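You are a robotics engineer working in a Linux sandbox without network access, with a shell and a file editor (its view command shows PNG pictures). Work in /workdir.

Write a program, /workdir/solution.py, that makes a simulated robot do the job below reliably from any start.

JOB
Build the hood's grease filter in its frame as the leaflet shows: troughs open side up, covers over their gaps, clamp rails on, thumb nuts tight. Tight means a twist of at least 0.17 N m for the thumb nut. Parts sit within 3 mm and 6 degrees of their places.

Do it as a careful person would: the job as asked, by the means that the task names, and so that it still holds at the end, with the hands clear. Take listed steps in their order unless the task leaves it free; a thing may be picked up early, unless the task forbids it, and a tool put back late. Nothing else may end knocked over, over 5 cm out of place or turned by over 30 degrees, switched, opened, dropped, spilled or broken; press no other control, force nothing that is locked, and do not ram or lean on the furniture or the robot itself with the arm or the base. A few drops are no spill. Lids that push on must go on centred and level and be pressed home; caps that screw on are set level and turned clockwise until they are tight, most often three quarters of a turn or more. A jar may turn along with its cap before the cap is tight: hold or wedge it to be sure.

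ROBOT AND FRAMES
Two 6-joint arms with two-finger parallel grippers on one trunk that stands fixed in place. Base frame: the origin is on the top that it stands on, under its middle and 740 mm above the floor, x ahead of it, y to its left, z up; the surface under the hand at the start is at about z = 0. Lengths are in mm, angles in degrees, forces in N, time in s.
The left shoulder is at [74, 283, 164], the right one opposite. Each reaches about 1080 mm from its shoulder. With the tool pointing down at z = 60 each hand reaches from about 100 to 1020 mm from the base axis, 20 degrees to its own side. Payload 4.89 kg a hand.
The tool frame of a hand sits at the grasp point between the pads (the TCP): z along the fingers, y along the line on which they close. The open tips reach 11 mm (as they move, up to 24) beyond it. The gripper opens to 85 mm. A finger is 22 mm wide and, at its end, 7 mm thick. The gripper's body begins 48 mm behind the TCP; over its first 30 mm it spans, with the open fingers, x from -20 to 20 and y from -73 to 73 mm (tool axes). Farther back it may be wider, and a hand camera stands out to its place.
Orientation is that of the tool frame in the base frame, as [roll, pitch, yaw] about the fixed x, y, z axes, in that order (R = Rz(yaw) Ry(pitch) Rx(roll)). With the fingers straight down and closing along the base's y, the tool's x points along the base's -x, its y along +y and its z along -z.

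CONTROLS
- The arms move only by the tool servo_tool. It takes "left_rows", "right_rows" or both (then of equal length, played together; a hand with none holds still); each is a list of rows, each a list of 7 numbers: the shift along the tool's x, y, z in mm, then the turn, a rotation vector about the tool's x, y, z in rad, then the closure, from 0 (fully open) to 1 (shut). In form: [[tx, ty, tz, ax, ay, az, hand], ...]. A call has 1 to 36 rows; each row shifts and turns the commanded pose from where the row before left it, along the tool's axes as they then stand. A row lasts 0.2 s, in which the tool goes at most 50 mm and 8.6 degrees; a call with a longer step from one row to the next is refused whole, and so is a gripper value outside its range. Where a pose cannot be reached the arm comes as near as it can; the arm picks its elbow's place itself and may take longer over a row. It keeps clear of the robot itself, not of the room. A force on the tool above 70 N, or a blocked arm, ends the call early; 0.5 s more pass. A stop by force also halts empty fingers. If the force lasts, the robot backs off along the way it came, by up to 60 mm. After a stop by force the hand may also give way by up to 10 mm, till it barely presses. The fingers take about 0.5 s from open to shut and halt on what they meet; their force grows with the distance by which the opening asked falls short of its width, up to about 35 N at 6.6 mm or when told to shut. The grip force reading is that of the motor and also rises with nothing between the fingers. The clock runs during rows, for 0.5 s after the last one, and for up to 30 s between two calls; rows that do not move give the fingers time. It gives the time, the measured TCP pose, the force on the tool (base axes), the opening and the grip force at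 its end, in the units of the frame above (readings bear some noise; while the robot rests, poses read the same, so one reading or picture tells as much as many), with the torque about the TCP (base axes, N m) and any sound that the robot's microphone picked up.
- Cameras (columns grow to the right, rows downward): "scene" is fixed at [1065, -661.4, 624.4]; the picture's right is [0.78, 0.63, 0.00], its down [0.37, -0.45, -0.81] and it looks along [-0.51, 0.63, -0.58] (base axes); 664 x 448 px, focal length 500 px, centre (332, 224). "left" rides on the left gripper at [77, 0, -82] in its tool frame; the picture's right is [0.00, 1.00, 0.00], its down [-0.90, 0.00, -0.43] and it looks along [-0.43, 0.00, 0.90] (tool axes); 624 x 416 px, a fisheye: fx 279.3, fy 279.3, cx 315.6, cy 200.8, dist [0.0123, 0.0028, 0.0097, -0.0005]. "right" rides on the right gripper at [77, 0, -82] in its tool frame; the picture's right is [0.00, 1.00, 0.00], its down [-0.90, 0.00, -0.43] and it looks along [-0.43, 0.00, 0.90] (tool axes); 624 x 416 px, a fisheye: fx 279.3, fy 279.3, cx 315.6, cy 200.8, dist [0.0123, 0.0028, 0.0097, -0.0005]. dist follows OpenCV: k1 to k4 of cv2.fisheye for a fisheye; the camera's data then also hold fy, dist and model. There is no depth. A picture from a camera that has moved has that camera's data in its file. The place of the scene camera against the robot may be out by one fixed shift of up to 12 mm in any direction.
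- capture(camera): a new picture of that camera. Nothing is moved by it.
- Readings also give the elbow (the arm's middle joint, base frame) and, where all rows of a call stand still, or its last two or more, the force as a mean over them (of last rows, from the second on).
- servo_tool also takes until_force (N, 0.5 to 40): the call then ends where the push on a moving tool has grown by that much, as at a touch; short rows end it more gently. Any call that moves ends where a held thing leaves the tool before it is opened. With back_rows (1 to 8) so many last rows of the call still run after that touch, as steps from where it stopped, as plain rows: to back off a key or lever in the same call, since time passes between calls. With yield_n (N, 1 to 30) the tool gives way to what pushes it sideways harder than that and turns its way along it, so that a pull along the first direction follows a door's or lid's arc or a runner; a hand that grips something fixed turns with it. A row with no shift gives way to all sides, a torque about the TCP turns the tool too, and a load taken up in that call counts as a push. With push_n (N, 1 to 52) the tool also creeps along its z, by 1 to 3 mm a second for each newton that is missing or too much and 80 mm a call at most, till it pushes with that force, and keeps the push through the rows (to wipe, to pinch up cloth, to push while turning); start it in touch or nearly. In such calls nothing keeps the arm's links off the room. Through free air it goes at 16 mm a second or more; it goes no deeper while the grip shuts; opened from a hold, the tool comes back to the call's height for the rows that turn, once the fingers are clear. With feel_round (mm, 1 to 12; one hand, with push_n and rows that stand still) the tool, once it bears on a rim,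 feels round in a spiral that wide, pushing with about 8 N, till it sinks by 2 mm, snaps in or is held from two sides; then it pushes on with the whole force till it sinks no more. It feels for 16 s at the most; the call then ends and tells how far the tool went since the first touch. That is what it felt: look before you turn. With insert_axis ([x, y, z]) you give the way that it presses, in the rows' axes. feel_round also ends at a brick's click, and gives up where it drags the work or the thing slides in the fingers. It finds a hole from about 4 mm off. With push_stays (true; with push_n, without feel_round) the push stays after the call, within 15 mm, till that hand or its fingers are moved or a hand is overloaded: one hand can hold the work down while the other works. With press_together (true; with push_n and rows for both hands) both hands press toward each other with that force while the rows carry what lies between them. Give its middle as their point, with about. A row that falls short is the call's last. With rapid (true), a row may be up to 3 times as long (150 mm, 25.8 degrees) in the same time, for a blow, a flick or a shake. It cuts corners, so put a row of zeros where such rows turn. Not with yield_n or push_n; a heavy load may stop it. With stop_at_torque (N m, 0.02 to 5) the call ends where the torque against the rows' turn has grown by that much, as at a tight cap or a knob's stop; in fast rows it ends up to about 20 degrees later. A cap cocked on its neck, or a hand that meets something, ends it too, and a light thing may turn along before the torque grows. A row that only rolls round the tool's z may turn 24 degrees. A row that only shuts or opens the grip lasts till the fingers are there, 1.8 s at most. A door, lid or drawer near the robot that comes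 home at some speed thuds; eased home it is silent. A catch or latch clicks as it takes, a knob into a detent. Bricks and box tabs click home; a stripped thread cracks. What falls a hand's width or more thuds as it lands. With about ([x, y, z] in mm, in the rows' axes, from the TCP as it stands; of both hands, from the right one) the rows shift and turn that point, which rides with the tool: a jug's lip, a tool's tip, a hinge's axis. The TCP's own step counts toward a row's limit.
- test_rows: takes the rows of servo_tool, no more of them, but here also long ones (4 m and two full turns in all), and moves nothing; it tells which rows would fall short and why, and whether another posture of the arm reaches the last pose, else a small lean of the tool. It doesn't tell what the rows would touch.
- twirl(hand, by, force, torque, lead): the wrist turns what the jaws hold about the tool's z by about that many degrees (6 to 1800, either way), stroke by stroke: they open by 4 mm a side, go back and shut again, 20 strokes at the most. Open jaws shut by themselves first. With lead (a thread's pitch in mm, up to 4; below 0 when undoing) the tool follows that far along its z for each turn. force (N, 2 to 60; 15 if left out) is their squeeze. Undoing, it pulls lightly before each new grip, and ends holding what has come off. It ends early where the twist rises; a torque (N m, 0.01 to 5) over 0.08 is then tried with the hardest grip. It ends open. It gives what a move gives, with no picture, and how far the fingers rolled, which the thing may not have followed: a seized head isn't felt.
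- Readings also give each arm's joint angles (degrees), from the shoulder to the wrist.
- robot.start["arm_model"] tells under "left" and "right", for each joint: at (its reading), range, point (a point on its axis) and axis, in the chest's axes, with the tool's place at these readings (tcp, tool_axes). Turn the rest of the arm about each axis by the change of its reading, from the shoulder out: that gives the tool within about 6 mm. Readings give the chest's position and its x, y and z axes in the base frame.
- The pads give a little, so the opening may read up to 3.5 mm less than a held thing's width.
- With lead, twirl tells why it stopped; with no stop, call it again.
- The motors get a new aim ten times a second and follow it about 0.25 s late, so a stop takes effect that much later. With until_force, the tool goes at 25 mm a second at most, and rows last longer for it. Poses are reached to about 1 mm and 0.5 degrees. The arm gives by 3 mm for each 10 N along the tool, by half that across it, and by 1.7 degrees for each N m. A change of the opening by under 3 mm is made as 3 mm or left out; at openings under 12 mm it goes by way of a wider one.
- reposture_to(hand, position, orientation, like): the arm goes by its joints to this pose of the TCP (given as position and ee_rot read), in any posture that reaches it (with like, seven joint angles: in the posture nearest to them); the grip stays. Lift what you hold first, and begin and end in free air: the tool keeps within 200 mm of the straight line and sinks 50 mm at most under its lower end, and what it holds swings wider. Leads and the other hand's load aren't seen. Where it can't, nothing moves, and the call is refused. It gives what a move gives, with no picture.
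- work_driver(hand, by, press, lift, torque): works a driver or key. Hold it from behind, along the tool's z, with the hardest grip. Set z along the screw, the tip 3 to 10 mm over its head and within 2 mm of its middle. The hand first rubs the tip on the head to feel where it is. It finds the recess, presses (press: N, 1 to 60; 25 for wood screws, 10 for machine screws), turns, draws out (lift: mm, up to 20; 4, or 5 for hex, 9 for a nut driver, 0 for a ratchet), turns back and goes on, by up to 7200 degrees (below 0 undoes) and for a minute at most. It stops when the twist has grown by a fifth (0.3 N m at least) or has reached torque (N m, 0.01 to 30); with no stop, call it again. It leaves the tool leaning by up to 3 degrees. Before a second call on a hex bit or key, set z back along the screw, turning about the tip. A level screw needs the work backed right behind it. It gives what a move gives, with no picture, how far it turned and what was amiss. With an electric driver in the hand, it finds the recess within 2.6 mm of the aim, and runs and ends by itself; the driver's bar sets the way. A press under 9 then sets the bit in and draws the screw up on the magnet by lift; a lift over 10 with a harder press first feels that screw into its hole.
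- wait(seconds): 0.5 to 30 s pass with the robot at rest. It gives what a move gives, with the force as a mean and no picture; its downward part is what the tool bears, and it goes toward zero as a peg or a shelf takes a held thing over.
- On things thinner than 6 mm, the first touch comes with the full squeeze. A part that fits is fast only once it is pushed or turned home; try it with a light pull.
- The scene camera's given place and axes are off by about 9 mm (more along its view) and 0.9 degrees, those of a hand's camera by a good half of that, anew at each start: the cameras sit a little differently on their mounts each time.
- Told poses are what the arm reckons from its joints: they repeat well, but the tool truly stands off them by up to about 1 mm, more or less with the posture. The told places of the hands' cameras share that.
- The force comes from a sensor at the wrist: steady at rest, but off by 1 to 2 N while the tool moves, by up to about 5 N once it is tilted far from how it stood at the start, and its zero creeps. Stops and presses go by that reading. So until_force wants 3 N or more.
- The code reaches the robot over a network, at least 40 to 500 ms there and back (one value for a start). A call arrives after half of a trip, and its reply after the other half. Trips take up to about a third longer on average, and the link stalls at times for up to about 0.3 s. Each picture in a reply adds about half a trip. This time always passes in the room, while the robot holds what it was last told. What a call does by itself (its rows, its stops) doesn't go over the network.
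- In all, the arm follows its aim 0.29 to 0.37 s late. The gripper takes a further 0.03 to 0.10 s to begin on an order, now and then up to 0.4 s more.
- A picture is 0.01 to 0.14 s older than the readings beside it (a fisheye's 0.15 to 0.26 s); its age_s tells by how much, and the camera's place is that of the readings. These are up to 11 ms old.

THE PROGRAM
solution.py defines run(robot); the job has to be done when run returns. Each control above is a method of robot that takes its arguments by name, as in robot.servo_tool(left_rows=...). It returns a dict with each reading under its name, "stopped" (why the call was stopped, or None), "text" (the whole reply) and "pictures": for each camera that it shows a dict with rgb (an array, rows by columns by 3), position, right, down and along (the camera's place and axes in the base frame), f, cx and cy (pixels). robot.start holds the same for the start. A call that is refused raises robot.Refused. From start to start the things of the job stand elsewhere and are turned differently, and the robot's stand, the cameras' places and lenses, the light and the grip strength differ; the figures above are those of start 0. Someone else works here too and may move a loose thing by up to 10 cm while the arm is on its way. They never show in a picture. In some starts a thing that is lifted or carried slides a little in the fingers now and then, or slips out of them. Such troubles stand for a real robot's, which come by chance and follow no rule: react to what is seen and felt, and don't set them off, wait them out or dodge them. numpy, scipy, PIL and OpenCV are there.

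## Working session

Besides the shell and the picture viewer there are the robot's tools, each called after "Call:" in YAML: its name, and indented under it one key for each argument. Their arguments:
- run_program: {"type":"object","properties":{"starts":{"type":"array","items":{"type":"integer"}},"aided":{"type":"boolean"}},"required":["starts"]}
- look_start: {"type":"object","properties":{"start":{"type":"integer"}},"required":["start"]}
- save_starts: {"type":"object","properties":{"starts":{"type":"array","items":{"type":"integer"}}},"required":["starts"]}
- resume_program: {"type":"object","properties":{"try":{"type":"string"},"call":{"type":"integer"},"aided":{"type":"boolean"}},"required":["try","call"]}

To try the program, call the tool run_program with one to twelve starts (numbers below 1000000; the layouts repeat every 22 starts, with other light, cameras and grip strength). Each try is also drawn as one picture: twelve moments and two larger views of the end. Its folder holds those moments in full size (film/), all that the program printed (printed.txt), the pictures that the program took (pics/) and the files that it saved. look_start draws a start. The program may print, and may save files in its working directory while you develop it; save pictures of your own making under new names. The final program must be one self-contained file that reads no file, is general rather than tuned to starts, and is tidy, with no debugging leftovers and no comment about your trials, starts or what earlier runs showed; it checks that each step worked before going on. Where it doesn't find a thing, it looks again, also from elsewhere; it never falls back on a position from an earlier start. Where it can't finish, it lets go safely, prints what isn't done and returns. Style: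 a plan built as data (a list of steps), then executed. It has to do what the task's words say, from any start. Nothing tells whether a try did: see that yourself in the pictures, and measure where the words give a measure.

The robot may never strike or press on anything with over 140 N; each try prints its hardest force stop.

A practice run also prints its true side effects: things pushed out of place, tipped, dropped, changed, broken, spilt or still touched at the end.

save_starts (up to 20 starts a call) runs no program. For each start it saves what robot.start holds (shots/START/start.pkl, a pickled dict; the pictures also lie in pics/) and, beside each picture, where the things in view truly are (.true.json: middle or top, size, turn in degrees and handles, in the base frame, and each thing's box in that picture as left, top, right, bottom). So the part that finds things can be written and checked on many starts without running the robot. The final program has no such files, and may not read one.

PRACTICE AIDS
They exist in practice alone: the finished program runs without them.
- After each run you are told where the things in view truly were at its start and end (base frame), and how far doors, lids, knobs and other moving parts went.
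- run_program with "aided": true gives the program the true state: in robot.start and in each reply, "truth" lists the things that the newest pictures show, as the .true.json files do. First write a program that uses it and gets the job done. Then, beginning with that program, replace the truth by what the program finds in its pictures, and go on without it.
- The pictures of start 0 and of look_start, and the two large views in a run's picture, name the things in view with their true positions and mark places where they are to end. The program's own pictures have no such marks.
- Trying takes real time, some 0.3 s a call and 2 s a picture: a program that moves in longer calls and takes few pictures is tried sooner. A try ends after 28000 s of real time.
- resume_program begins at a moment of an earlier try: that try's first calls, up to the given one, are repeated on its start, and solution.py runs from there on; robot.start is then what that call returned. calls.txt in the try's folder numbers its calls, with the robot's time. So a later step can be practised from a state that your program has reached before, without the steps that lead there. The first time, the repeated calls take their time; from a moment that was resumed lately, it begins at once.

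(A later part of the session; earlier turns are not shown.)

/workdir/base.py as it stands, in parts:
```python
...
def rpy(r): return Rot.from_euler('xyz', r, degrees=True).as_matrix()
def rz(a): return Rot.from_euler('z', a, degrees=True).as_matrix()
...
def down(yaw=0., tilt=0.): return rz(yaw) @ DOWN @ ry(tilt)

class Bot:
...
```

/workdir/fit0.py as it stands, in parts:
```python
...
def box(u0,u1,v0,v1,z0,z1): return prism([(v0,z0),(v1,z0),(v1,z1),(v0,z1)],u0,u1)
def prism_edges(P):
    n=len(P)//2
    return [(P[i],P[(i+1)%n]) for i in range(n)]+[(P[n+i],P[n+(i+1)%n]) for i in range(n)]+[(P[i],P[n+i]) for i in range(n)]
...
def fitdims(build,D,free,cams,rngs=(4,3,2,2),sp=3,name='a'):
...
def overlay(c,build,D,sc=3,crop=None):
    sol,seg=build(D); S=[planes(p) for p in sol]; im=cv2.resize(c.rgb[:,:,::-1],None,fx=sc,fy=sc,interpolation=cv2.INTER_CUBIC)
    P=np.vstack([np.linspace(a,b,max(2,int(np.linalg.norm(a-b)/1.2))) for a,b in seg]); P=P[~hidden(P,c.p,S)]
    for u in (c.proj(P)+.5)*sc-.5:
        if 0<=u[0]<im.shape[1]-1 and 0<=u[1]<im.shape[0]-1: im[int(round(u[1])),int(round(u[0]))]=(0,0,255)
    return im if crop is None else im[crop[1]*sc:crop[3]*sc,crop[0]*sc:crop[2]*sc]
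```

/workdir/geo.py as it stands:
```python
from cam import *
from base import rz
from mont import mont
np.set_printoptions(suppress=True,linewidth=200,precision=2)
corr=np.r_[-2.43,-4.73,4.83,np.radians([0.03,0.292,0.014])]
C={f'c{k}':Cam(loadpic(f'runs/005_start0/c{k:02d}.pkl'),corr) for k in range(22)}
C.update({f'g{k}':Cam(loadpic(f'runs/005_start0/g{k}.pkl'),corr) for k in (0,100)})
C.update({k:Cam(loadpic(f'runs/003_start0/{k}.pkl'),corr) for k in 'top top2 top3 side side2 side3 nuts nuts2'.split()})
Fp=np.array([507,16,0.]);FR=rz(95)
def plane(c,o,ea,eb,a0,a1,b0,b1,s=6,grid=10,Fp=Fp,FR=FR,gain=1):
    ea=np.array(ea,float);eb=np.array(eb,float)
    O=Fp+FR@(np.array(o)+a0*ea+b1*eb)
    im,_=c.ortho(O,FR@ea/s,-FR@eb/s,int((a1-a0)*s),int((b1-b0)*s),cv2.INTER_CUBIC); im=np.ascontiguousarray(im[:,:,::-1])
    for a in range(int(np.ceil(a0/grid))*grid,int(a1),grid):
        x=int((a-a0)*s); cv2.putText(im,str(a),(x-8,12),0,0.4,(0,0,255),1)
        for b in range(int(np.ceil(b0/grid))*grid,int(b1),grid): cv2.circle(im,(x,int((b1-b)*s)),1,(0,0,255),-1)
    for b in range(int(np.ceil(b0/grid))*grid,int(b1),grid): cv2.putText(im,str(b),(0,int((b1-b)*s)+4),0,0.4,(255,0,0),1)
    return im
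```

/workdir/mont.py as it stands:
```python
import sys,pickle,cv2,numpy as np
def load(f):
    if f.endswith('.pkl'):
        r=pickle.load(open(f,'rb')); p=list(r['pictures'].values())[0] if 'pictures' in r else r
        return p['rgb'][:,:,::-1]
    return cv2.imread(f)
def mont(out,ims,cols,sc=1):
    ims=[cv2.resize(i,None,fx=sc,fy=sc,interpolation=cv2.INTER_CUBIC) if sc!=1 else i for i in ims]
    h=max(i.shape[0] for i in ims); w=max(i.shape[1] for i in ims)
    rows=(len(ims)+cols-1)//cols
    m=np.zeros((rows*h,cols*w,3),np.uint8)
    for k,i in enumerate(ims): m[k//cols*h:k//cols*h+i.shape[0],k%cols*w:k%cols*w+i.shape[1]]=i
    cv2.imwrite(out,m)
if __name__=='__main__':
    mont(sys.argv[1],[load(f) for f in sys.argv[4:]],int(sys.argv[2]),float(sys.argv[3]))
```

View /workdir/view/a.png

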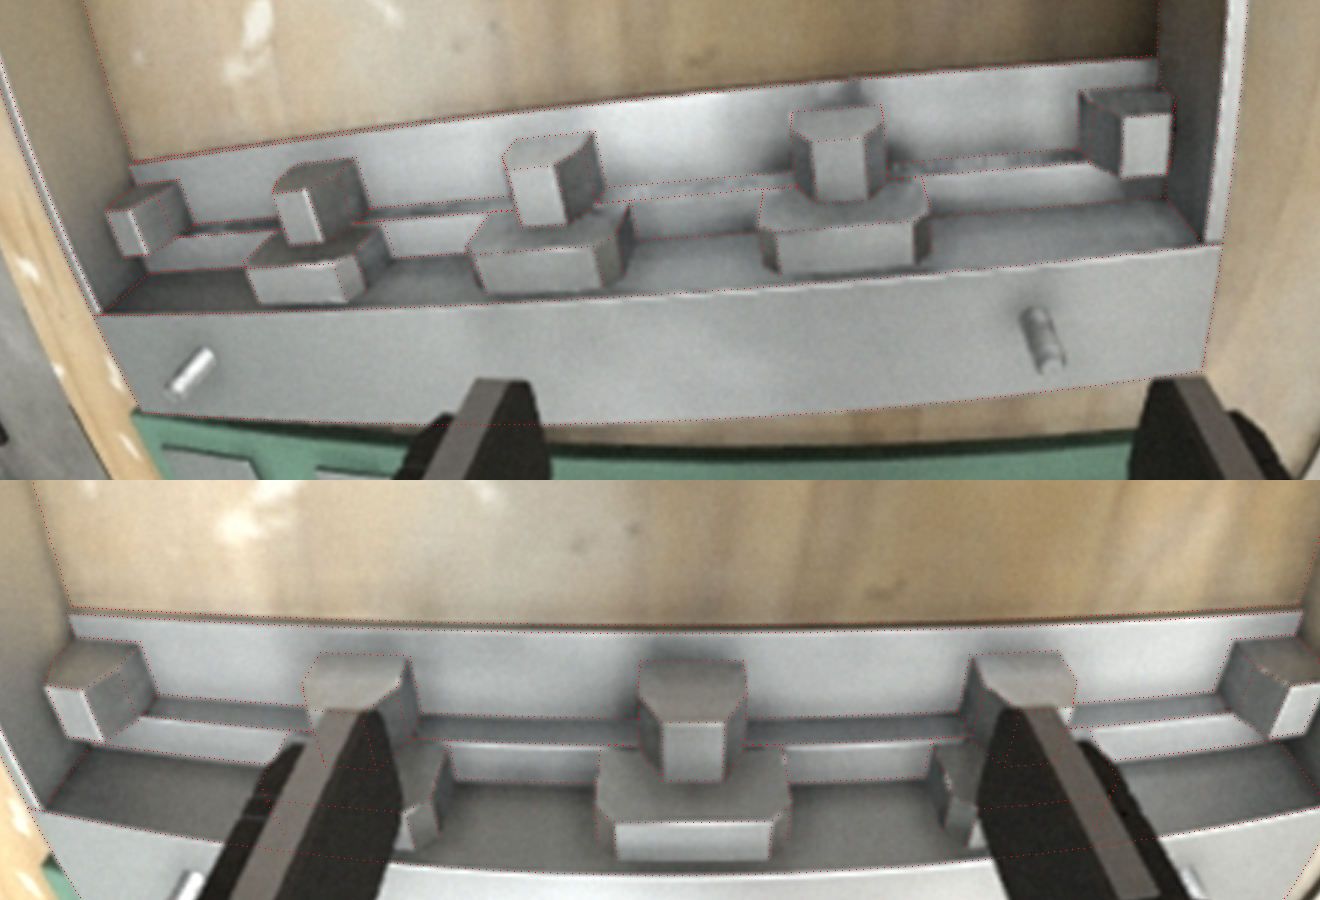

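```bash
cd /workdir; python3 - <<'E'
from geo import *
Fp2=np.array([506.88,15.96,0]);FR2=rz(95.34)
ims=[]
for k,sv in [('side2',1),('side3',-1),('c12',1),('c12',-1),('side2',-1),('side3',1)]:
    c=C[k]; o=np.array([121,94*sv,0]); d=FR2.T@(c.p-Fp2)-o; d[2]=0; d/=np.linalg.norm(d); e=np.array([-d[1],d[0],0])
    ims.append(plane(c,o,e,[0,0,1],-12,12,22,56,s=12,grid=4,Fp=Fp2,FR=FR2))
r1=np.hstack(ims)
r2=plane(C['c20'],[0,0,11],[1,0,0],[0,1,0],-144,144,-30,30,Fp=np.array([569,327,0]),FR=rz(91.4))
r3=plane(C['c19'],[0,0,11],[1,0,0],[0,1,0],-144,144,-30,30,Fp=np.array([569,327,0]),FR=rz(91.4))
r4=np.hstack([plane(C[k],[0,0,z],[1,0,0],[0,1,0],-18,18,-18,18,s=12,grid=4,Fp=np.array(p),FR=rz(0)) for k,p,z in [('nuts2',[584,-480,0],15),('c16',[584,-480,0],15),('nuts2',[654,-439,0],12),('c18',[654,-439,0],12)]])
cv2.imwrite('view/a.png',np.vstack([r1,r2,r3,r4]))
E
```

```text
(no output)
```

View /workdir/view/a.png

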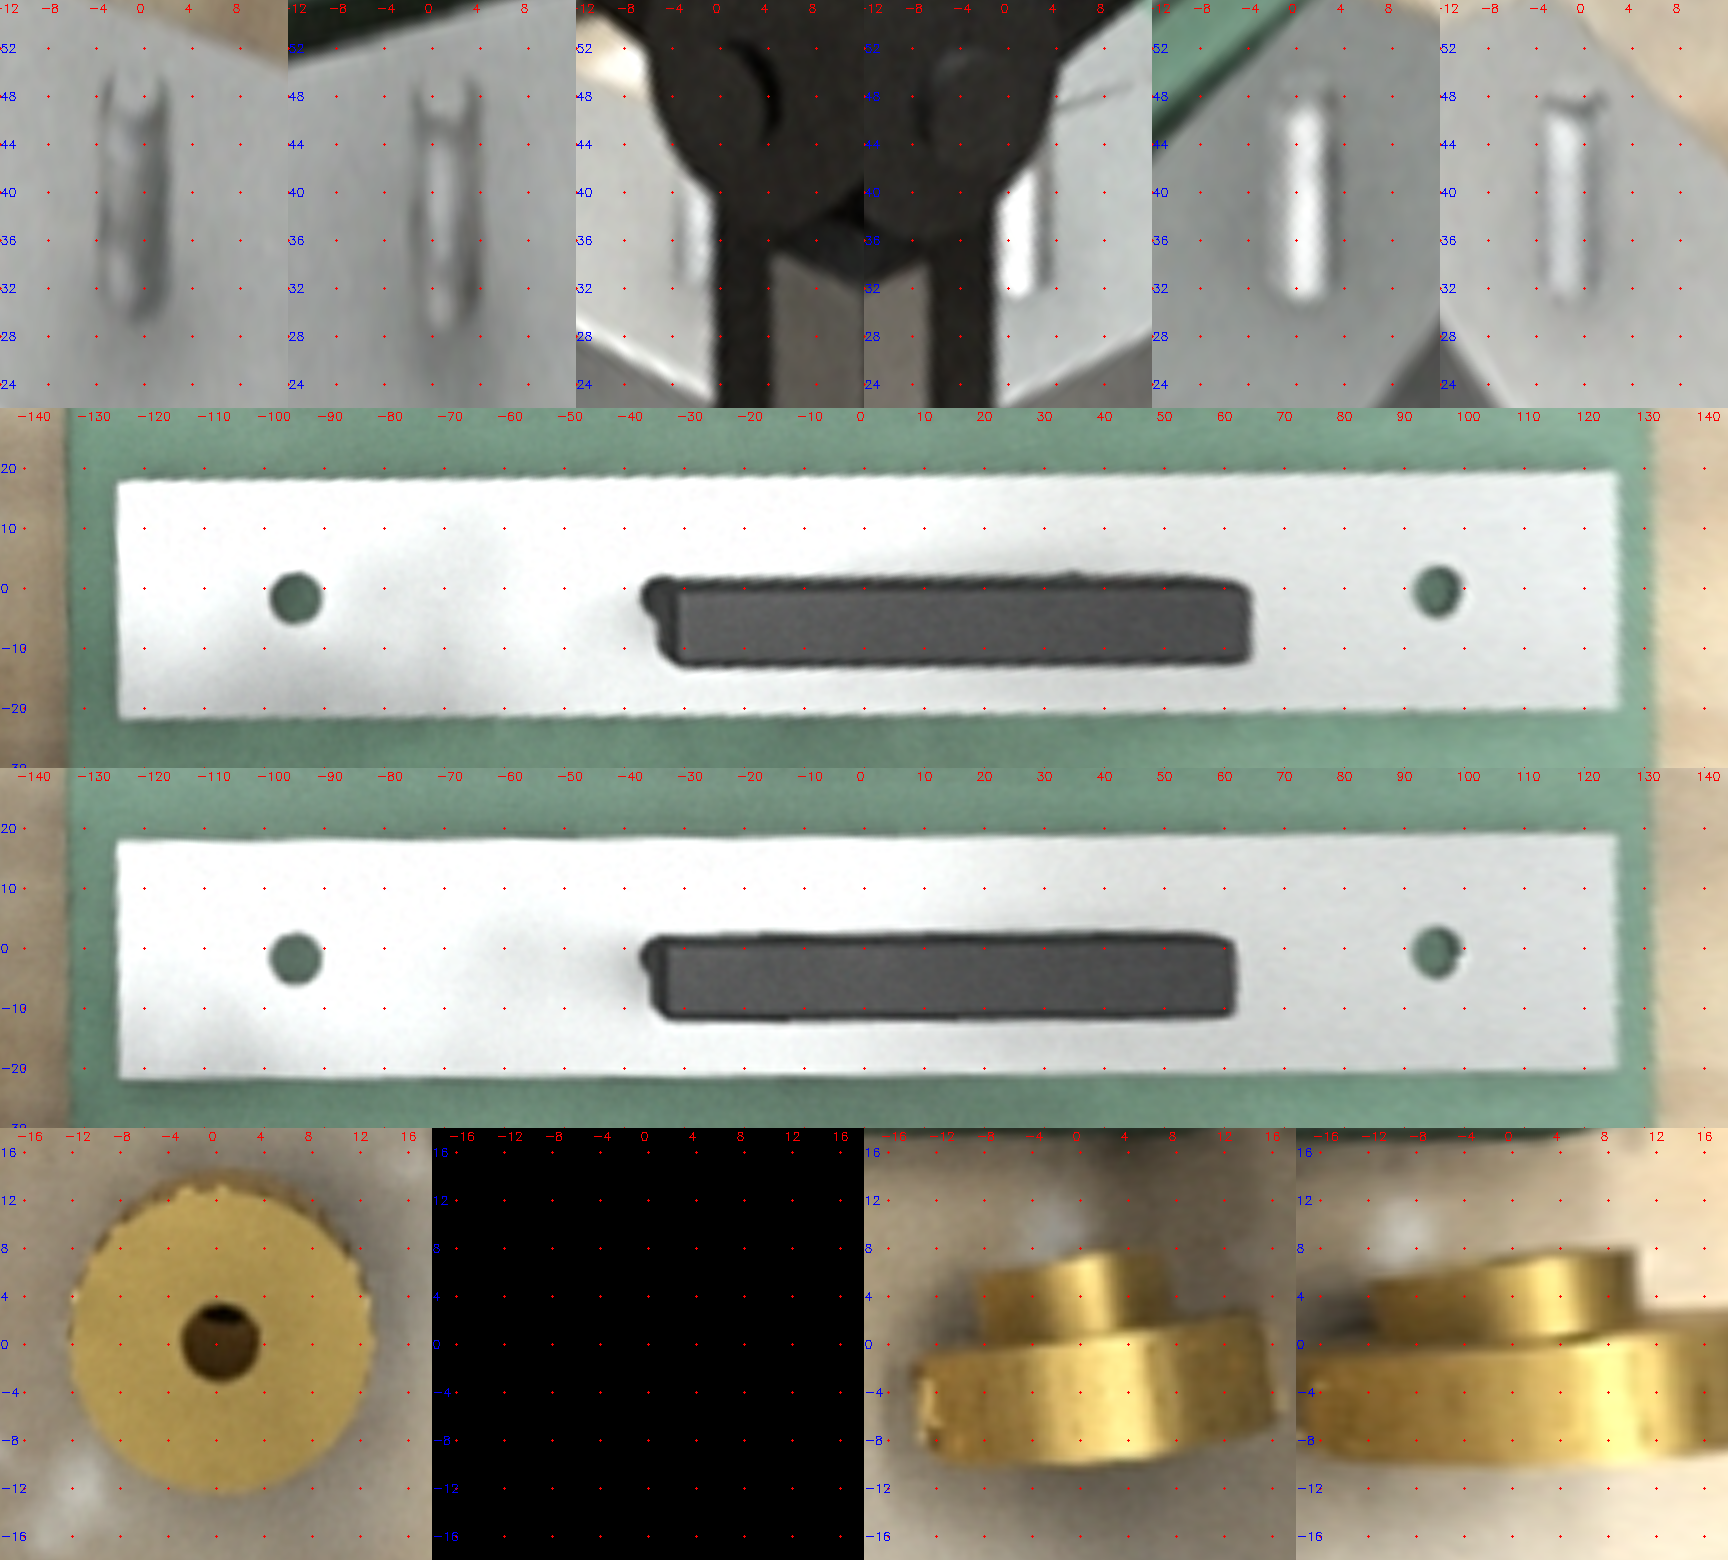

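```bash
cd /workdir; cat > fitparts.py <<'E'
from fit0 import *
def place(ps,g):
    R=rz(g.yaw); sol=[p@R.T+[g.x,g.y,g.z] for p in ps]
    return sol,[e for p in sol for e in prism_edges(p)]
def trough(D):
    g=type('G',(),D); return place([box(-g.L,g.L,-g.W,g.W,0,g.t),box(-g.L,g.L,g.W-g.t,g.W,g.t,g.H),box(-g.L,g.L,-g.W,g.t-g.W,g.t,g.H)],g)
def cover(D):
    g=type('G',(),D); return place([box(-g.L,g.L,-g.W,g.W,g.H-g.t,g.H),box(-g.L,g.L,g.W-g.t,g.W,0,g.H-g.t),box(-g.L,g.L,-g.W,g.t-g.W,0,g.H-g.t)],g)
def rail(D):
    g=type('G',(),D); return place([box(-g.L,g.L,-g.W,g.W,0,g.t),box(-g.hl,g.hl,-g.hw,g.hw,g.h0,g.h1)]+[box(s*g.pu-g.pw,s*g.pu+g.pw,-g.pw,g.pw,g.t,g.h0) for s in (1,-1)],g)
if __name__=='__main__':
    D1=fitdims(trough,dict(x=505,y=-295,z=8,yaw=90,L=98,W=20,H=18,t=1.5),['x','y','yaw','L','W','H','t'],['c15','c1','top','nuts','c5','c10'],(3,2,1.5,1.5),sp=2)
    D2=fitdims(cover,dict(x=503,y=325,z=8,yaw=91.4,L=108,W=20,H=18,t=1.5),['x','y','yaw','L','W','H'],['c19','c20','top2','top3','side2','side3'],(3,2,1.5),sp=2)
    D3=fitdims(rail,dict(x=569,y=327,z=8,yaw=91.4,L=125,W=20,t=3,hl=40,hw=5,h0=25,h1=35,pu=32,pw=4),['x','y','yaw','L','W','t','hl','hw','h0','h1','pu','pw'],['c19','c20','top2','top3','top','side3','c11'],(3,2,2,1.5),sp=2)
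    from mont import mont
    mont('view/a.png',[overlay(C['c15'],trough,D1,3,(150,100,400,300)),overlay(C['c21'],rail,dict(D3,x=582,y=325,yaw=94.5),3,(0,50,250,250)),overlay(C['top3'],rail,D3,3,(374,50,624,250)),overlay(C['nuts2'],trough,dict(D1,x=571),3,(374,0,624,200))],2)
E
python3 fitparts.py
python3 - <<'E'
import pickle,numpy as np,glob
from scipy.spatial.transform import Rotation as Rot
from base import rpy
np.set_printoptions(suppress=True,precision=2)
st=pickle.load(open('shots/0/start.pkl','rb')); m=st['arm_model']['right']
def fk(q):
    R=np.eye(3);t=np.zeros(3)
    for p,a,q0,qq in zip(m['point'],m['axis'],m['at'],q):
        r=Rot.from_rotvec(np.array(a)*np.radians(qq-q0)).as_matrix(); t=t+R@(np.array(p)-r@p); R=R@r
    return R@m['tcp']+t+st['chest position'],R@np.array(m['tool_axes']).T
for f in sorted(glob.glob('runs/005_start0/c*.pkl'))[::3]:
    r=pickle.load(open(f,'rb')); p,R=fk(r['right_joint angles']); print(p-r['right_position'],np.degrees(Rot.from_matrix(R.T@rpy(r['right_ee_rot'])).magnitude()),end='; ')
E
```

```text
{'x': 505.08, 'y': -294.23, 'yaw': 90.03, 'L': 97.5, 'W': 20.32, 'H': 17.92, 't': 1.83} med 0.24125507070124566 1469
{'x': 503.35, 'y': 325.45, 'yaw': 91.16, 'L': 108.42, 'W': 19.28, 'H': 17.84} med 0.11672670823420106 540
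{'x': 568.96, 'y': 327.77, 'yaw': 90.98, 'L': 125.33, 'W': 19.86, 't': 2.49, 'hl': 39.3, 'hw': 5.24, 'h0': 23.75, 'h1': 33.93, 'pu': 31.54, 'pw': 4.12} med 0.19440245048231852 948
[-0.17  0.27 -0.02] 0.02216343247152841; [0.13 0.07 0.11] 0.007982284177158377; [-0.36  0.13  0.59] 0.06915255330164125; [-0.18  0.18  0.81] 0.12933261315730477; [ 0.15 -0.8  -0.34] 0.14315902234287797; [0.45 0.18 0.47] 0.16146009902929517; [ 0.31 -0.17  0.61] 0.06544711498471013; [ 0.3  -0.11  0.54] 0.0864151913506235; 
```

View /workdir/view/a.png

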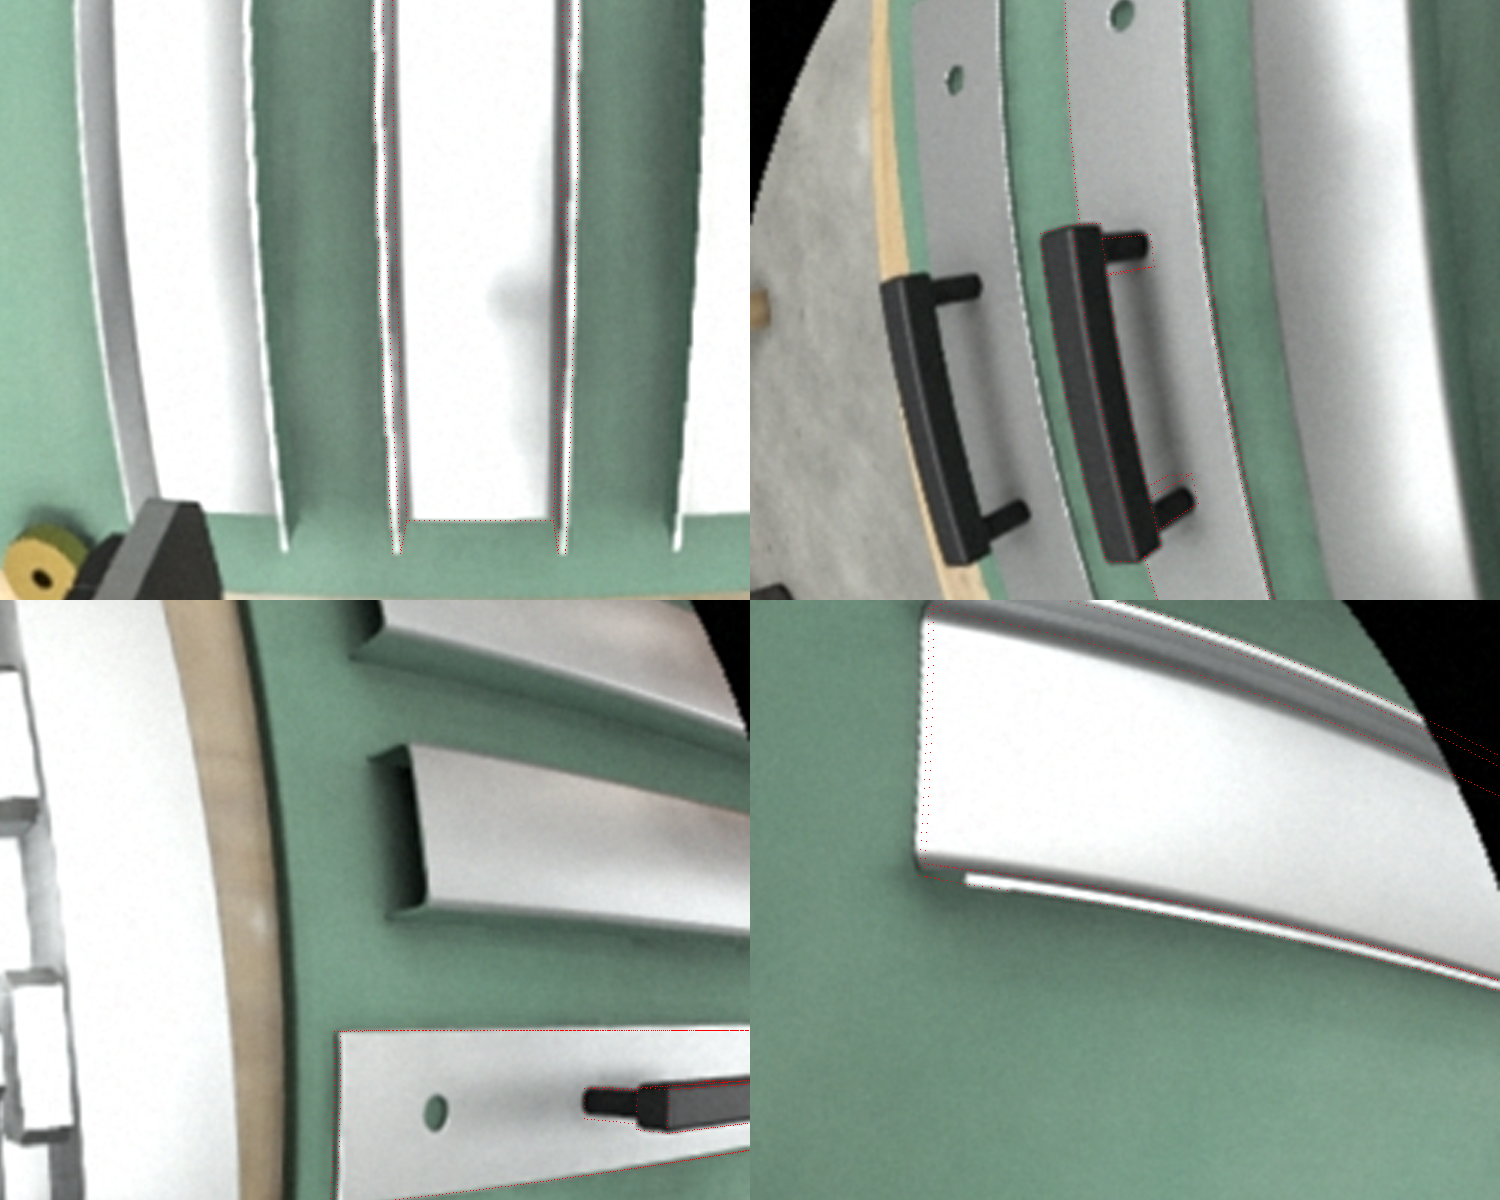

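```bash
cd /workdir; cat > ex3.py <<'E'
class A:
    def __init__(s,robot,h):
        s.r=robot;s.h=h;s.last=robot.start;s.g=0.;s.sync()
    def pose(s): return np.array(s.last[s.h+'_position'],float),rpy(s.last[s.h+'_ee_rot'])
    def sync(s): s.p,s.R=s.pose()
    def go(s,p,R=None,step=45,tag='',still=0,**k):
        R=s.R if R is None else R; p=np.array(p,float)
        rows=Bot.rows(None,s.p,s.R,p,R,s.g,step,8.)+[[0,0,0,0,0,0,s.g]]*still
        s.last=s.r.servo_tool(**{s.h+'_rows':rows},**k); s.p,s.R=p,R
        q,Q=s.pose()
        print(tag,np.round(p,1),'err',np.round(q-p,1),np.round(np.degrees(Rot.from_matrix(Q@R.T).as_rotvec()),2),'F',s.last[s.h+'_wrist_force'],'w',s.last[s.h+'_width'],(s.last['stopped'] or '')[:40])
        if s.last['stopped']: s.sync()
    def grip(s,w):
        s.g=float(np.clip(1-w/85.2,0,1)); s.last=s.r.servo_tool(**{s.h+'_rows':[[0,0,0,0,0,0,s.g]]}); print('grip',w,s.last[s.h+'_width'],s.last[s.h+'_grip_force'],s.last[s.h+'_wrist_force'])
    def snap(s,n):
        r=s.r.capture(camera=s.h); r.update({a:v for a,v in s.last.items() if a.startswith(s.h)}); pickle.dump(r,open(n+'.pkl','wb'))
def run(robot):
    np.set_printoptions(suppress=True)
    L,R=A(robot,'left'),A(robot,'right')
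    F=np.array([506.9,16,0]);FR=rz(95.34)
    def bar(a,src,yaw,zt,dst,dyaw,zd,w,wo,name,off=0):
        o=lambda y:down(y)@[off,0,0]
        a.g=1-wo/85.2
        a.go(np.r_[src,110]+o(yaw),down(yaw),tag='over',still=1); a.snap(name+'_over')
        a.go(np.r_[src,zt]+o(yaw),step=20,tag='down'); a.grip(w-9)
        a.go(np.r_[src,zt+70]+o(yaw),tag='lift',still=2); a.snap(name+'_lift')
        d=F+FR@np.r_[dst,0]+o(dyaw)
        a.go(d+[0,0,zt+70],down(dyaw),tag='carry'); a.go(d+[0,0,zd+(35 if w>20 else 22)],tag='hover',still=1); a.snap(name+'_hover')
        a.go(d+[0,0,zd-3],step=4,until_force=6,tag='set'); print('   z',a.pose()[0][2]-zd); a.snap(name+'_set')
        a.grip(w+7); a.go(a.p+[0,0,80],tag='up',still=1); a.snap(name+'_done')
    for i,(x,v) in enumerate([(373,90),(439,30),(505,-30),(571,-90)]): bar(R,[x,-294.5],90,33.5,[0,v],95.34,28.5,40,52,f't{i}',5)
    R.go([500,-300,200],down(0))
    for i,(s,v) in enumerate([([371.3,322.7],60),([437.3,324],0),([503.3,325.3],-60)]): bar(L,s,-88.9,35,[0,v],-84.66,40,40,52,f'c{i}',12)
    for i,(s,u) in enumerate([([569.2,326.9],-121),([635.2,328.4],121)]): bar(L,s,-88.9,52.5,[u,0],5.34,76.5,10,30,f'r{i}')
    L.go([500,400,250],down(0))
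    R.g=1-40/85.2; R.go([584.2,-479.8,100],down(0),still=1); R.snap('n_over'); R.go([584.2,-479.8,29],step=20); R.grip(15); R.go([584.2,-479.8,130],still=1); R.snap('n_lift')
    d=F+FR@[-121,-95,0]
    R.go(d+[0,0,130],down(5)); R.go(d+[0,0,82],still=1); R.snap('n_hover')
    R.go(d+[0,0,60],step=2,until_force=5,tag='set'); R.snap('n_set')
    for i in range(4):
        R.last=robot.twirl(hand='right',by=1080,force=15,torque=0.25,lead=1.0); print('\n'.join(l for l in R.last['text'].split('\n') if not l.startswith(('left','chest')))); R.snap(f'n_tw{i}')
        print([t for t in R.last.get('truth',[]) if t['name']=='thumb nut'])
        if R.last['stopped']: break
    R.sync(); R.g=1-40/85.2; R.go(R.p+[0,0,80],still=1); R.snap('n_done')
E
cat base.py ex3.py > solution.py
```

```text
(no output)
```

Call:
run_program:
  starts: [0]
  aided: true

```text
start 0: the program ran to its end; ended at 496 s after 149 calls; force stops 0; side effects: none; picture: runs/006_start0/film.png
truly, at the start (base frame, mm): filter frame middle [507.0, 16.0, 24.0], turned 95.0 degrees; baffle trough middle [571.0, -295.0, 17.0], turned 90.0 degrees; baffle trough middle [505.0, -295.0, 17.0], turned 90.0 degrees; baffle trough middle [439.0, -295.0, 17.0], turned 90.0 degrees; baffle trough middle [373.0, -295.0, 17.0], turned 90.0 degrees; baffle cover middle [503.0, 325.0, 17.0], turned 91.0 degrees; baffle cover middle [437.0, 324.0, 17.0], turned 91.0 degrees; baffle cover middle [371.0, 322.0, 17.0], turned 91.0 degrees; clamp rail middle [635.0, 329.0, 26.0], turned 91.0 degrees; clamp rail middle [569.0, 327.0, 26.0], turned 91.0 degrees; thumb nut middle [654.0, -439.0, 12.0], turned 9.0 degrees; thumb nut middle [584.0, -480.0, 8.0], turned -32.0 degrees; thumb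 nut middle [684.0, -52.0, 8.0], turned -95.0 degrees; thumb nut middle [624.0, -180.0, 16.0], turned -45.0 degrees; cover board middle [503.0, 325.0, 4.0], turned 91.0 degrees; trough board middle [505.0, -295.0, 4.0], turned 90.0 degrees
truly, at the end (base frame, mm): filter frame middle [507.0, 16.0, 24.0], turned 95.0 degrees; baffle trough middle [597.0, 24.0, 12.0], turned 95.0 degrees; baffle trough middle [537.0, 19.0, 12.0], turned 95.0 degrees; baffle trough middle [477.0, 13.0, 12.0], turned 95.0 degrees; baffle trough middle [382.0, -267.0, 17.0], turned 94.0 degrees; baffle cover middle [567.0, 22.0, 23.0], turned 95.0 degrees; baffle cover middle [507.0, 16.0, 23.0], turned 96.0 degrees; baffle cover middle [447.0, 10.0, 23.0], turned 95.0 degrees; clamp rail middle [496.0, 137.0, 50.0], turned -175.0 degrees; clamp rail middle [521.0, -103.0, 66.0], turned -174.0 degrees; thumb nut middle [654.0, -439.0, 12.0], turned 9.0 degrees; thumb nut middle [610.0, -97.0, 59.0], turned 19.0 degrees; thumb nut middle [684.0, -52.0, 8.0], turned -95.0 degrees; thumb nut middle [624.0, -180.0, 16.0], turned -45.0 degrees; cover board middle [503.0, 325.0, 4.0], turned 91.0 degrees; trough board middle [505.0, -295.0, 4.0], turned 90.0 degrees
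.1, 540.0]
fingers rolled: 1080.0
strokes: 7
[{'name': 'thumb nut', 'centre': [654.0, -439.0, 12.0], 'size': [25.0, 25.0, 15.0], 'yaw': 9.0, 'tilt': 90, 'foot_top_z': [-5.0, 28.0]}, {'name': 'thumb nut', 'centre': [612.0, -97.0, 59.0], 'size': [25.0, 25.0, 15.0], 'yaw': 22.0, 'tilt': 0, 'foot_top_z': [51.0, 66.0]}, {'name': 'thumb nut', 'centre': [684.0, -52.0, 8.0], 'size': [25.0, 25.0, 15.0], 'yaw': -95.0, 'tilt': 0, 'foot_top_z': [0.0, 15.0]}, {'name': 'thumb nut', 'centre': [624.0, -180.0, 16.0], 'size': [25.0, 25.0, 15.0], 'yaw': -45.0, 'tilt': 0, 'foot_top_z': [8.0, 23.0]}]
clock: 423.4
right_position: [610.2, -97.8, 79.5]
right_ee_rot: [179.2, -0.5, 43.8]
right_wrist_force: [-0.3, 0.3, -0.4]
right_mean force: [-0.32, 0.54, -0.38]
right_wrist_torque: [-0.04, -0.04, 0.01]
right_width: 35.1
right_grip_force: 0.1
right_joint angles: [18.4, 27.5, 0.0, 96.7, 125.1, 90.5, 154.6]
right_elbow: [244.1, -350.9, 540.9]
fingers rolled: 1080.0
strokes: 7
[{'name': 'thumb nut', 'centre': [654.0, -439.0, 12.0], 'size': [25.0, 25.0, 15.0], 'yaw': 9.0, 'tilt': 90, 'foot_top_z': [-5.0, 28.0]}, {'name': 'thumb nut', 'centre': [612.0, -97.0, 59.0], 'size': [25.0, 25.0, 15.0], 'yaw': 22.0, 'tilt': 0, 'foot_top_z': [51.0, 66.0]}, {'name': 'thumb nut', 'centre': [684.0, -52.0, 8.0], 'size': [25.0, 25.0, 15.0], 'yaw': -95.0, 'tilt': 0, 'foot_top_z': [0.0, 15.0]}, {'name': 'thumb nut', 'centre': [624.0, -180.0, 16.0], 'size': [25.0, 25.0, 15.0], 'yaw': -45.0, 'tilt': 0, 'foot_top_z': [8.0, 23.0]}]
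clock: 493.0
right_position: [608.5, -97.6, 78.7]
right_ee_rot: [179.0, -0.4, 42.8]
right_wrist_force: [-0.3, -0.1, 0.3]
right_mean force: [-0.32, 0.15, 0.21]
right_wrist_torque: [0.02, -0.04, 0.02]
right_width: 35.1
right_grip_force: 0.0
right_joint angles: [18.6, 27.5, 0.0, 96.9, 125.2, 90.8, 155.7]
right_elbow: [244.1, -350.9, 540.9]
fingers rolled: 1080.0
strokes: 7
[{'name': 'thumb nut', 'centre': [654.0, -439.0, 12.0], 'size': [25.0, 25.0, 15.0], 'yaw': 9.0, 'tilt': 90, 'foot_top_z': [-5.0, 28.0]}, {'name': 'thumb nut', 'centre': [610.0, -97.0, 59.0], 'size': [25.0, 25.0, 15.0], 'yaw': 19.0, 'tilt': 0, 'foot_top_z': [51.0, 66.0]}, {'name': 'thumb nut', 'centre': [684.0, -52.0, 8.0], 'size': [25.0, 25.0, 15.0], 'yaw': -95.0, 'tilt': 0, 'foot_top_z': [0.0, 15.0]}, {'name': 'thumb nut', 'centre': [624.0, -180.0, 16.0], 'size': [25.0, 25.0, 15.0], 'yaw': -45.0, 'tilt': 0, 'foot_top_z': [8.0, 23.0]}]
 [608.5 -97.6 158.7] err [-0.2  0.  -0.1] [0. 0. 0.] F [-0.4, 1.1, -0.4] w 39.9
```

```bash
cd /workdir; D=$(ls -d runs/* | tail -1); echo $D; cut -c1-125 $D/printed.txt | sed -n '1,11p;46,56p;79,103p'
```

```text
runs/006_start0
over [ 373.  -299.5  110. ] err [0.1 0.  0.1] [ 0.3 -0.1 -0.1] F [0.1, 0.8, 1.0] w 51.9 
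down [ 373.  -299.5   33.5] err [4.5 0.1 8.6] [ 0.2 -1.5 -0.2] F [6.1, 0.9, 20.2] w 55.2 
grip 31 30.9 0.1 [-1.4, 0.6, 2.8]
lift [ 373.  -299.5  103.5] err [0.  0.5 0.4] [ 0.1 -0.1 -0.2] F [0.6, 0.2, 0.0] w 30.9 
carry [417.8   2.6 103.5] err [ 0.3 -0.7  0.7] [-0.    0.    0.06] F [0.4, 0.0, 0.8] w 30.9 
hover [417.8   2.6  63.5] err [0.1 0.6 1. ] [-0.    0.    0.06] F [-0.1, 0.2, 0.9] w 30.9 
set [417.8   2.6  25.5] err [0.  0.3 0.7] [-0.    0.    0.06] F [0.3, 0.3, 1.4] w 30.9 
   z -2.3000000000000007
grip 47 46.8 0.0 [0.2, 0.5, 1.3]
up [417.8   2.6 105.5] err [0.3 0.3 1. ] [-0.    0.    0.06] F [-0.7, 0.2, 0.2] w 46.8 
over [ 439.  -299.5  110. ] err [0.  0.1 0.1] [-0.   0.1  0. ] F [-0.6, 0.6, 0.5] w 51.6 
carry [446.   22.4 105. ] err [-0.7 -0.5 -0.9] [ 0.21 -0.08 -0.24] F [-0.2, 0.5, -1.4] w 39.9 
hover [446.   22.4  75. ] err [-1.1  0.3 -0.6] [ 0.21 -0.08 -0.24] F [-0.3, 0.3, -1.1] w 39.9 
set [446.   22.4  37. ] err [-0.4  0.   3.1] [ 0.01 -0.1  -0.24] F [-1.1, 0.4, 3.3] w 39.9 stopped in row 10 (left hand): the
   z 0.10000000000000142
grip 47 47.7 0.0 [-0.5, 0.1, 0.5]
up [445.6  22.4 120.1] err [-0.1  0.2  0. ] [-0.1  -0.01 -0.  ] F [0.0, 0.2, 0.1] w 47.7 
over [437.1 336.  110. ] err [-1.8  0.3 -0.2] [-0.1  0.1  0.2] F [0.2, -0.2, 0.1] w 52.5 
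down [437.1 336.   35. ] err [-1.3  0.1  0.1] [-0.1  0.2  0.2] F [-0.2, 0.0, 0.5] w 52.5 
grip 31 39.9 27.9 [-0.1, -0.1, 0.5]
lift [437.1 336.  105. ] err [-1.2  0.2  0. ] [-0.   0.1  0.2] F [-0.1, 0.2, -1.3] w 39.9 
carry [505.8  27.9 105. ] err [-0.3 -0.1 -0.2] [-0.01  0.1   0.26] F [0.0, 0.7, -1.3] w 39.9 
   z 15.200000000000003
grip 17 17.1 0.1 [-0.2, 0.5, 0.2]
up [ 519.3 -104.   171.7] err [-0.6  0.1  0.3] [0. 0. 0.] F [-0.6, 0.2, 0.1] w 17.1 
over [635.2 328.4 110. ] err [ 0.3 -0.2  0. ] [-0.   0.  -0.2] F [-0.2, 0.1, 0.1] w 30.3 
down [635.2 328.4  52.5] err [0.3 0.3 0.6] [ 0.1  0.  -0.1] F [-0.4, 0.5, 0.2] w 30.3 
grip 1 12.0 34.9 [-0.3, 0.5, 0.2]
lift [635.2 328.4 122.5] err [0.1 0.4 0.4] [ 0.1  0.  -0.1] F [-0.2, 0.2, -2.5] w 12.0 
carry [495.6 136.5 122.5] err [0.5 0.3 0.2] [-0.3  -0.03 -0.24] F [-0.1, 0.6, -2.3] w 12.0 
hover [495.6 136.5  98.5] err [-0.   0.2 -0.3] [-0.1  -0.01 -0.24] F [0.1, 0.3, -2.2] w 12.0 
set [495.6 136.5  73.5] err [-0.1  0.2  3.7] [-0.1  -0.01 -0.24] F [-0.1, 0.5, -2.3] w 12.0 stopped in row 7 (left hand): the
   z 0.7000000000000028
grip 17 17.7 0.0 [0.0, 0.2, 0.0]
up [495.5 136.7 157.2] err [ 0.1 -0.2  0.1] [-0.1  -0.01 -0.  ] F [-0.2, 0.4, -0.2] w 17.7 
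 [500. 400. 250.] err [-0.5 -0.2  0.8] [-0.   0.1  0.1] F [0.0, 0.1, -0.5] w 17.7 
 [ 584.2 -479.8  100. ] err [-1.2 -0.1 -1. ] [0.  0.1 0. ] F [0.0, 0.9, 0.0] w 40.5 
 [ 584.2 -479.8   29. ] err [-1.2  0.2 -0.8] [0.  0.1 0. ] F [0.3, 0.3, 0.3] w 40.5 
grip 15 24.0 34.3 [-0.1, 0.2, 0.5]
 [ 584.2 -479.8  130. ] err [-1.1  0.2 -0.7] [0.  0.1 0. ] F [-0.1, 0.5, -0.3] w 24.0 
 [612.7 -95.6 130. ] err [-1.3 -0.4 -1. ] [ 0.3   0.03 -0.2 ] F [-0.2, 0.4, -0.2] w 24.0 
 [612.7 -95.6  82. ] err [-1.5  0.5 -1.2] [ 0.2   0.02 -0.1 ] F [0.6, 0.2, 0.3] w 24.0 
set [612.7 -95.6  60. ] err [-1.7  0.5 19.3] [ 0.2   0.02 -0.1 ] F [0.5, 0.3, 1.5] w 24.0 stopped in row 4 (right hand): the 
clock: 284.6
right_position: [610.9, -95.6, 79.3]
right_ee_rot: [-179.6, -0.5, 44.4]
right_wrist_force: [-0.1, 0.2, 0.4]
```

```bash
cd /workdir; D=runs/006_start0; ls -la --time-style=full-iso $D/t0_over.pkl $D/n_lift.pkl $D/n_tw0.pkl $D/n_done.pkl | cut -c30-; cut -c1-125 $D/printed.txt | sed -n '72,79p'; python3 mont.py view/a.png 3 1 $D/t0_over.pkl $D/t1_hover.pkl $D/c1_hover.pkl $D/r0_over.pkl $D/r0_hover.pkl $D/r1_hover.pkl $D/n_lift.pkl $D/n_hover.pkl $D/c2_done.pkl
```

```text
41 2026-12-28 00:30:44.026712453 +0000 runs/006_start0/n_done.pkl
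41 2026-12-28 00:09:54.740429206 +0000 runs/006_start0/n_lift.pkl
19 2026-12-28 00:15:42.238162785 +0000 runs/006_start0/n_tw0.pkl
41 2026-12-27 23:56:27.795724384 +0000 runs/006_start0/t0_over.pkl
over [569.2 326.9 110. ] err [-1.8  1.3 -1. ] [-0.3   0.09  0.4 ] F [-0.1, 0.5, 0.0] w 30.3 
down [569.2 326.9  52.5] err [-1.1  0.8 -1.5] [-0.2  0.2  0.4] F [-0.5, 0.4, 0.7] w 30.3 
grip 1 12.0 34.4 [-0.5, 0.8, 1.1]
lift [569.2 326.9 122.5] err [-1.1  0.8 -0.8] [-0.2  0.1  0.4] F [-0.3, 0.1, -2.6] w 12.0 
carry [ 518.2 -104.5  122.5] err [0.7 0.6 0.5] [-0.41  0.06  0.36] F [-0.1, 0.5, -2.0] w 12.0 
hover [ 518.2 -104.5   98.5] err [ 0.8  0.3 -0.2] [-0.21  0.08  0.36] F [-0.3, 0.0, -1.7] w 12.0 
set [ 518.2 -104.5   73.5] err [ 1.1  0.5 18.2] [-0.21  0.08  0.36] F [-0.8, 0.2, -1.5] w 12.0 stopped in row 5 (left hand): 
   z 15.200000000000003
```

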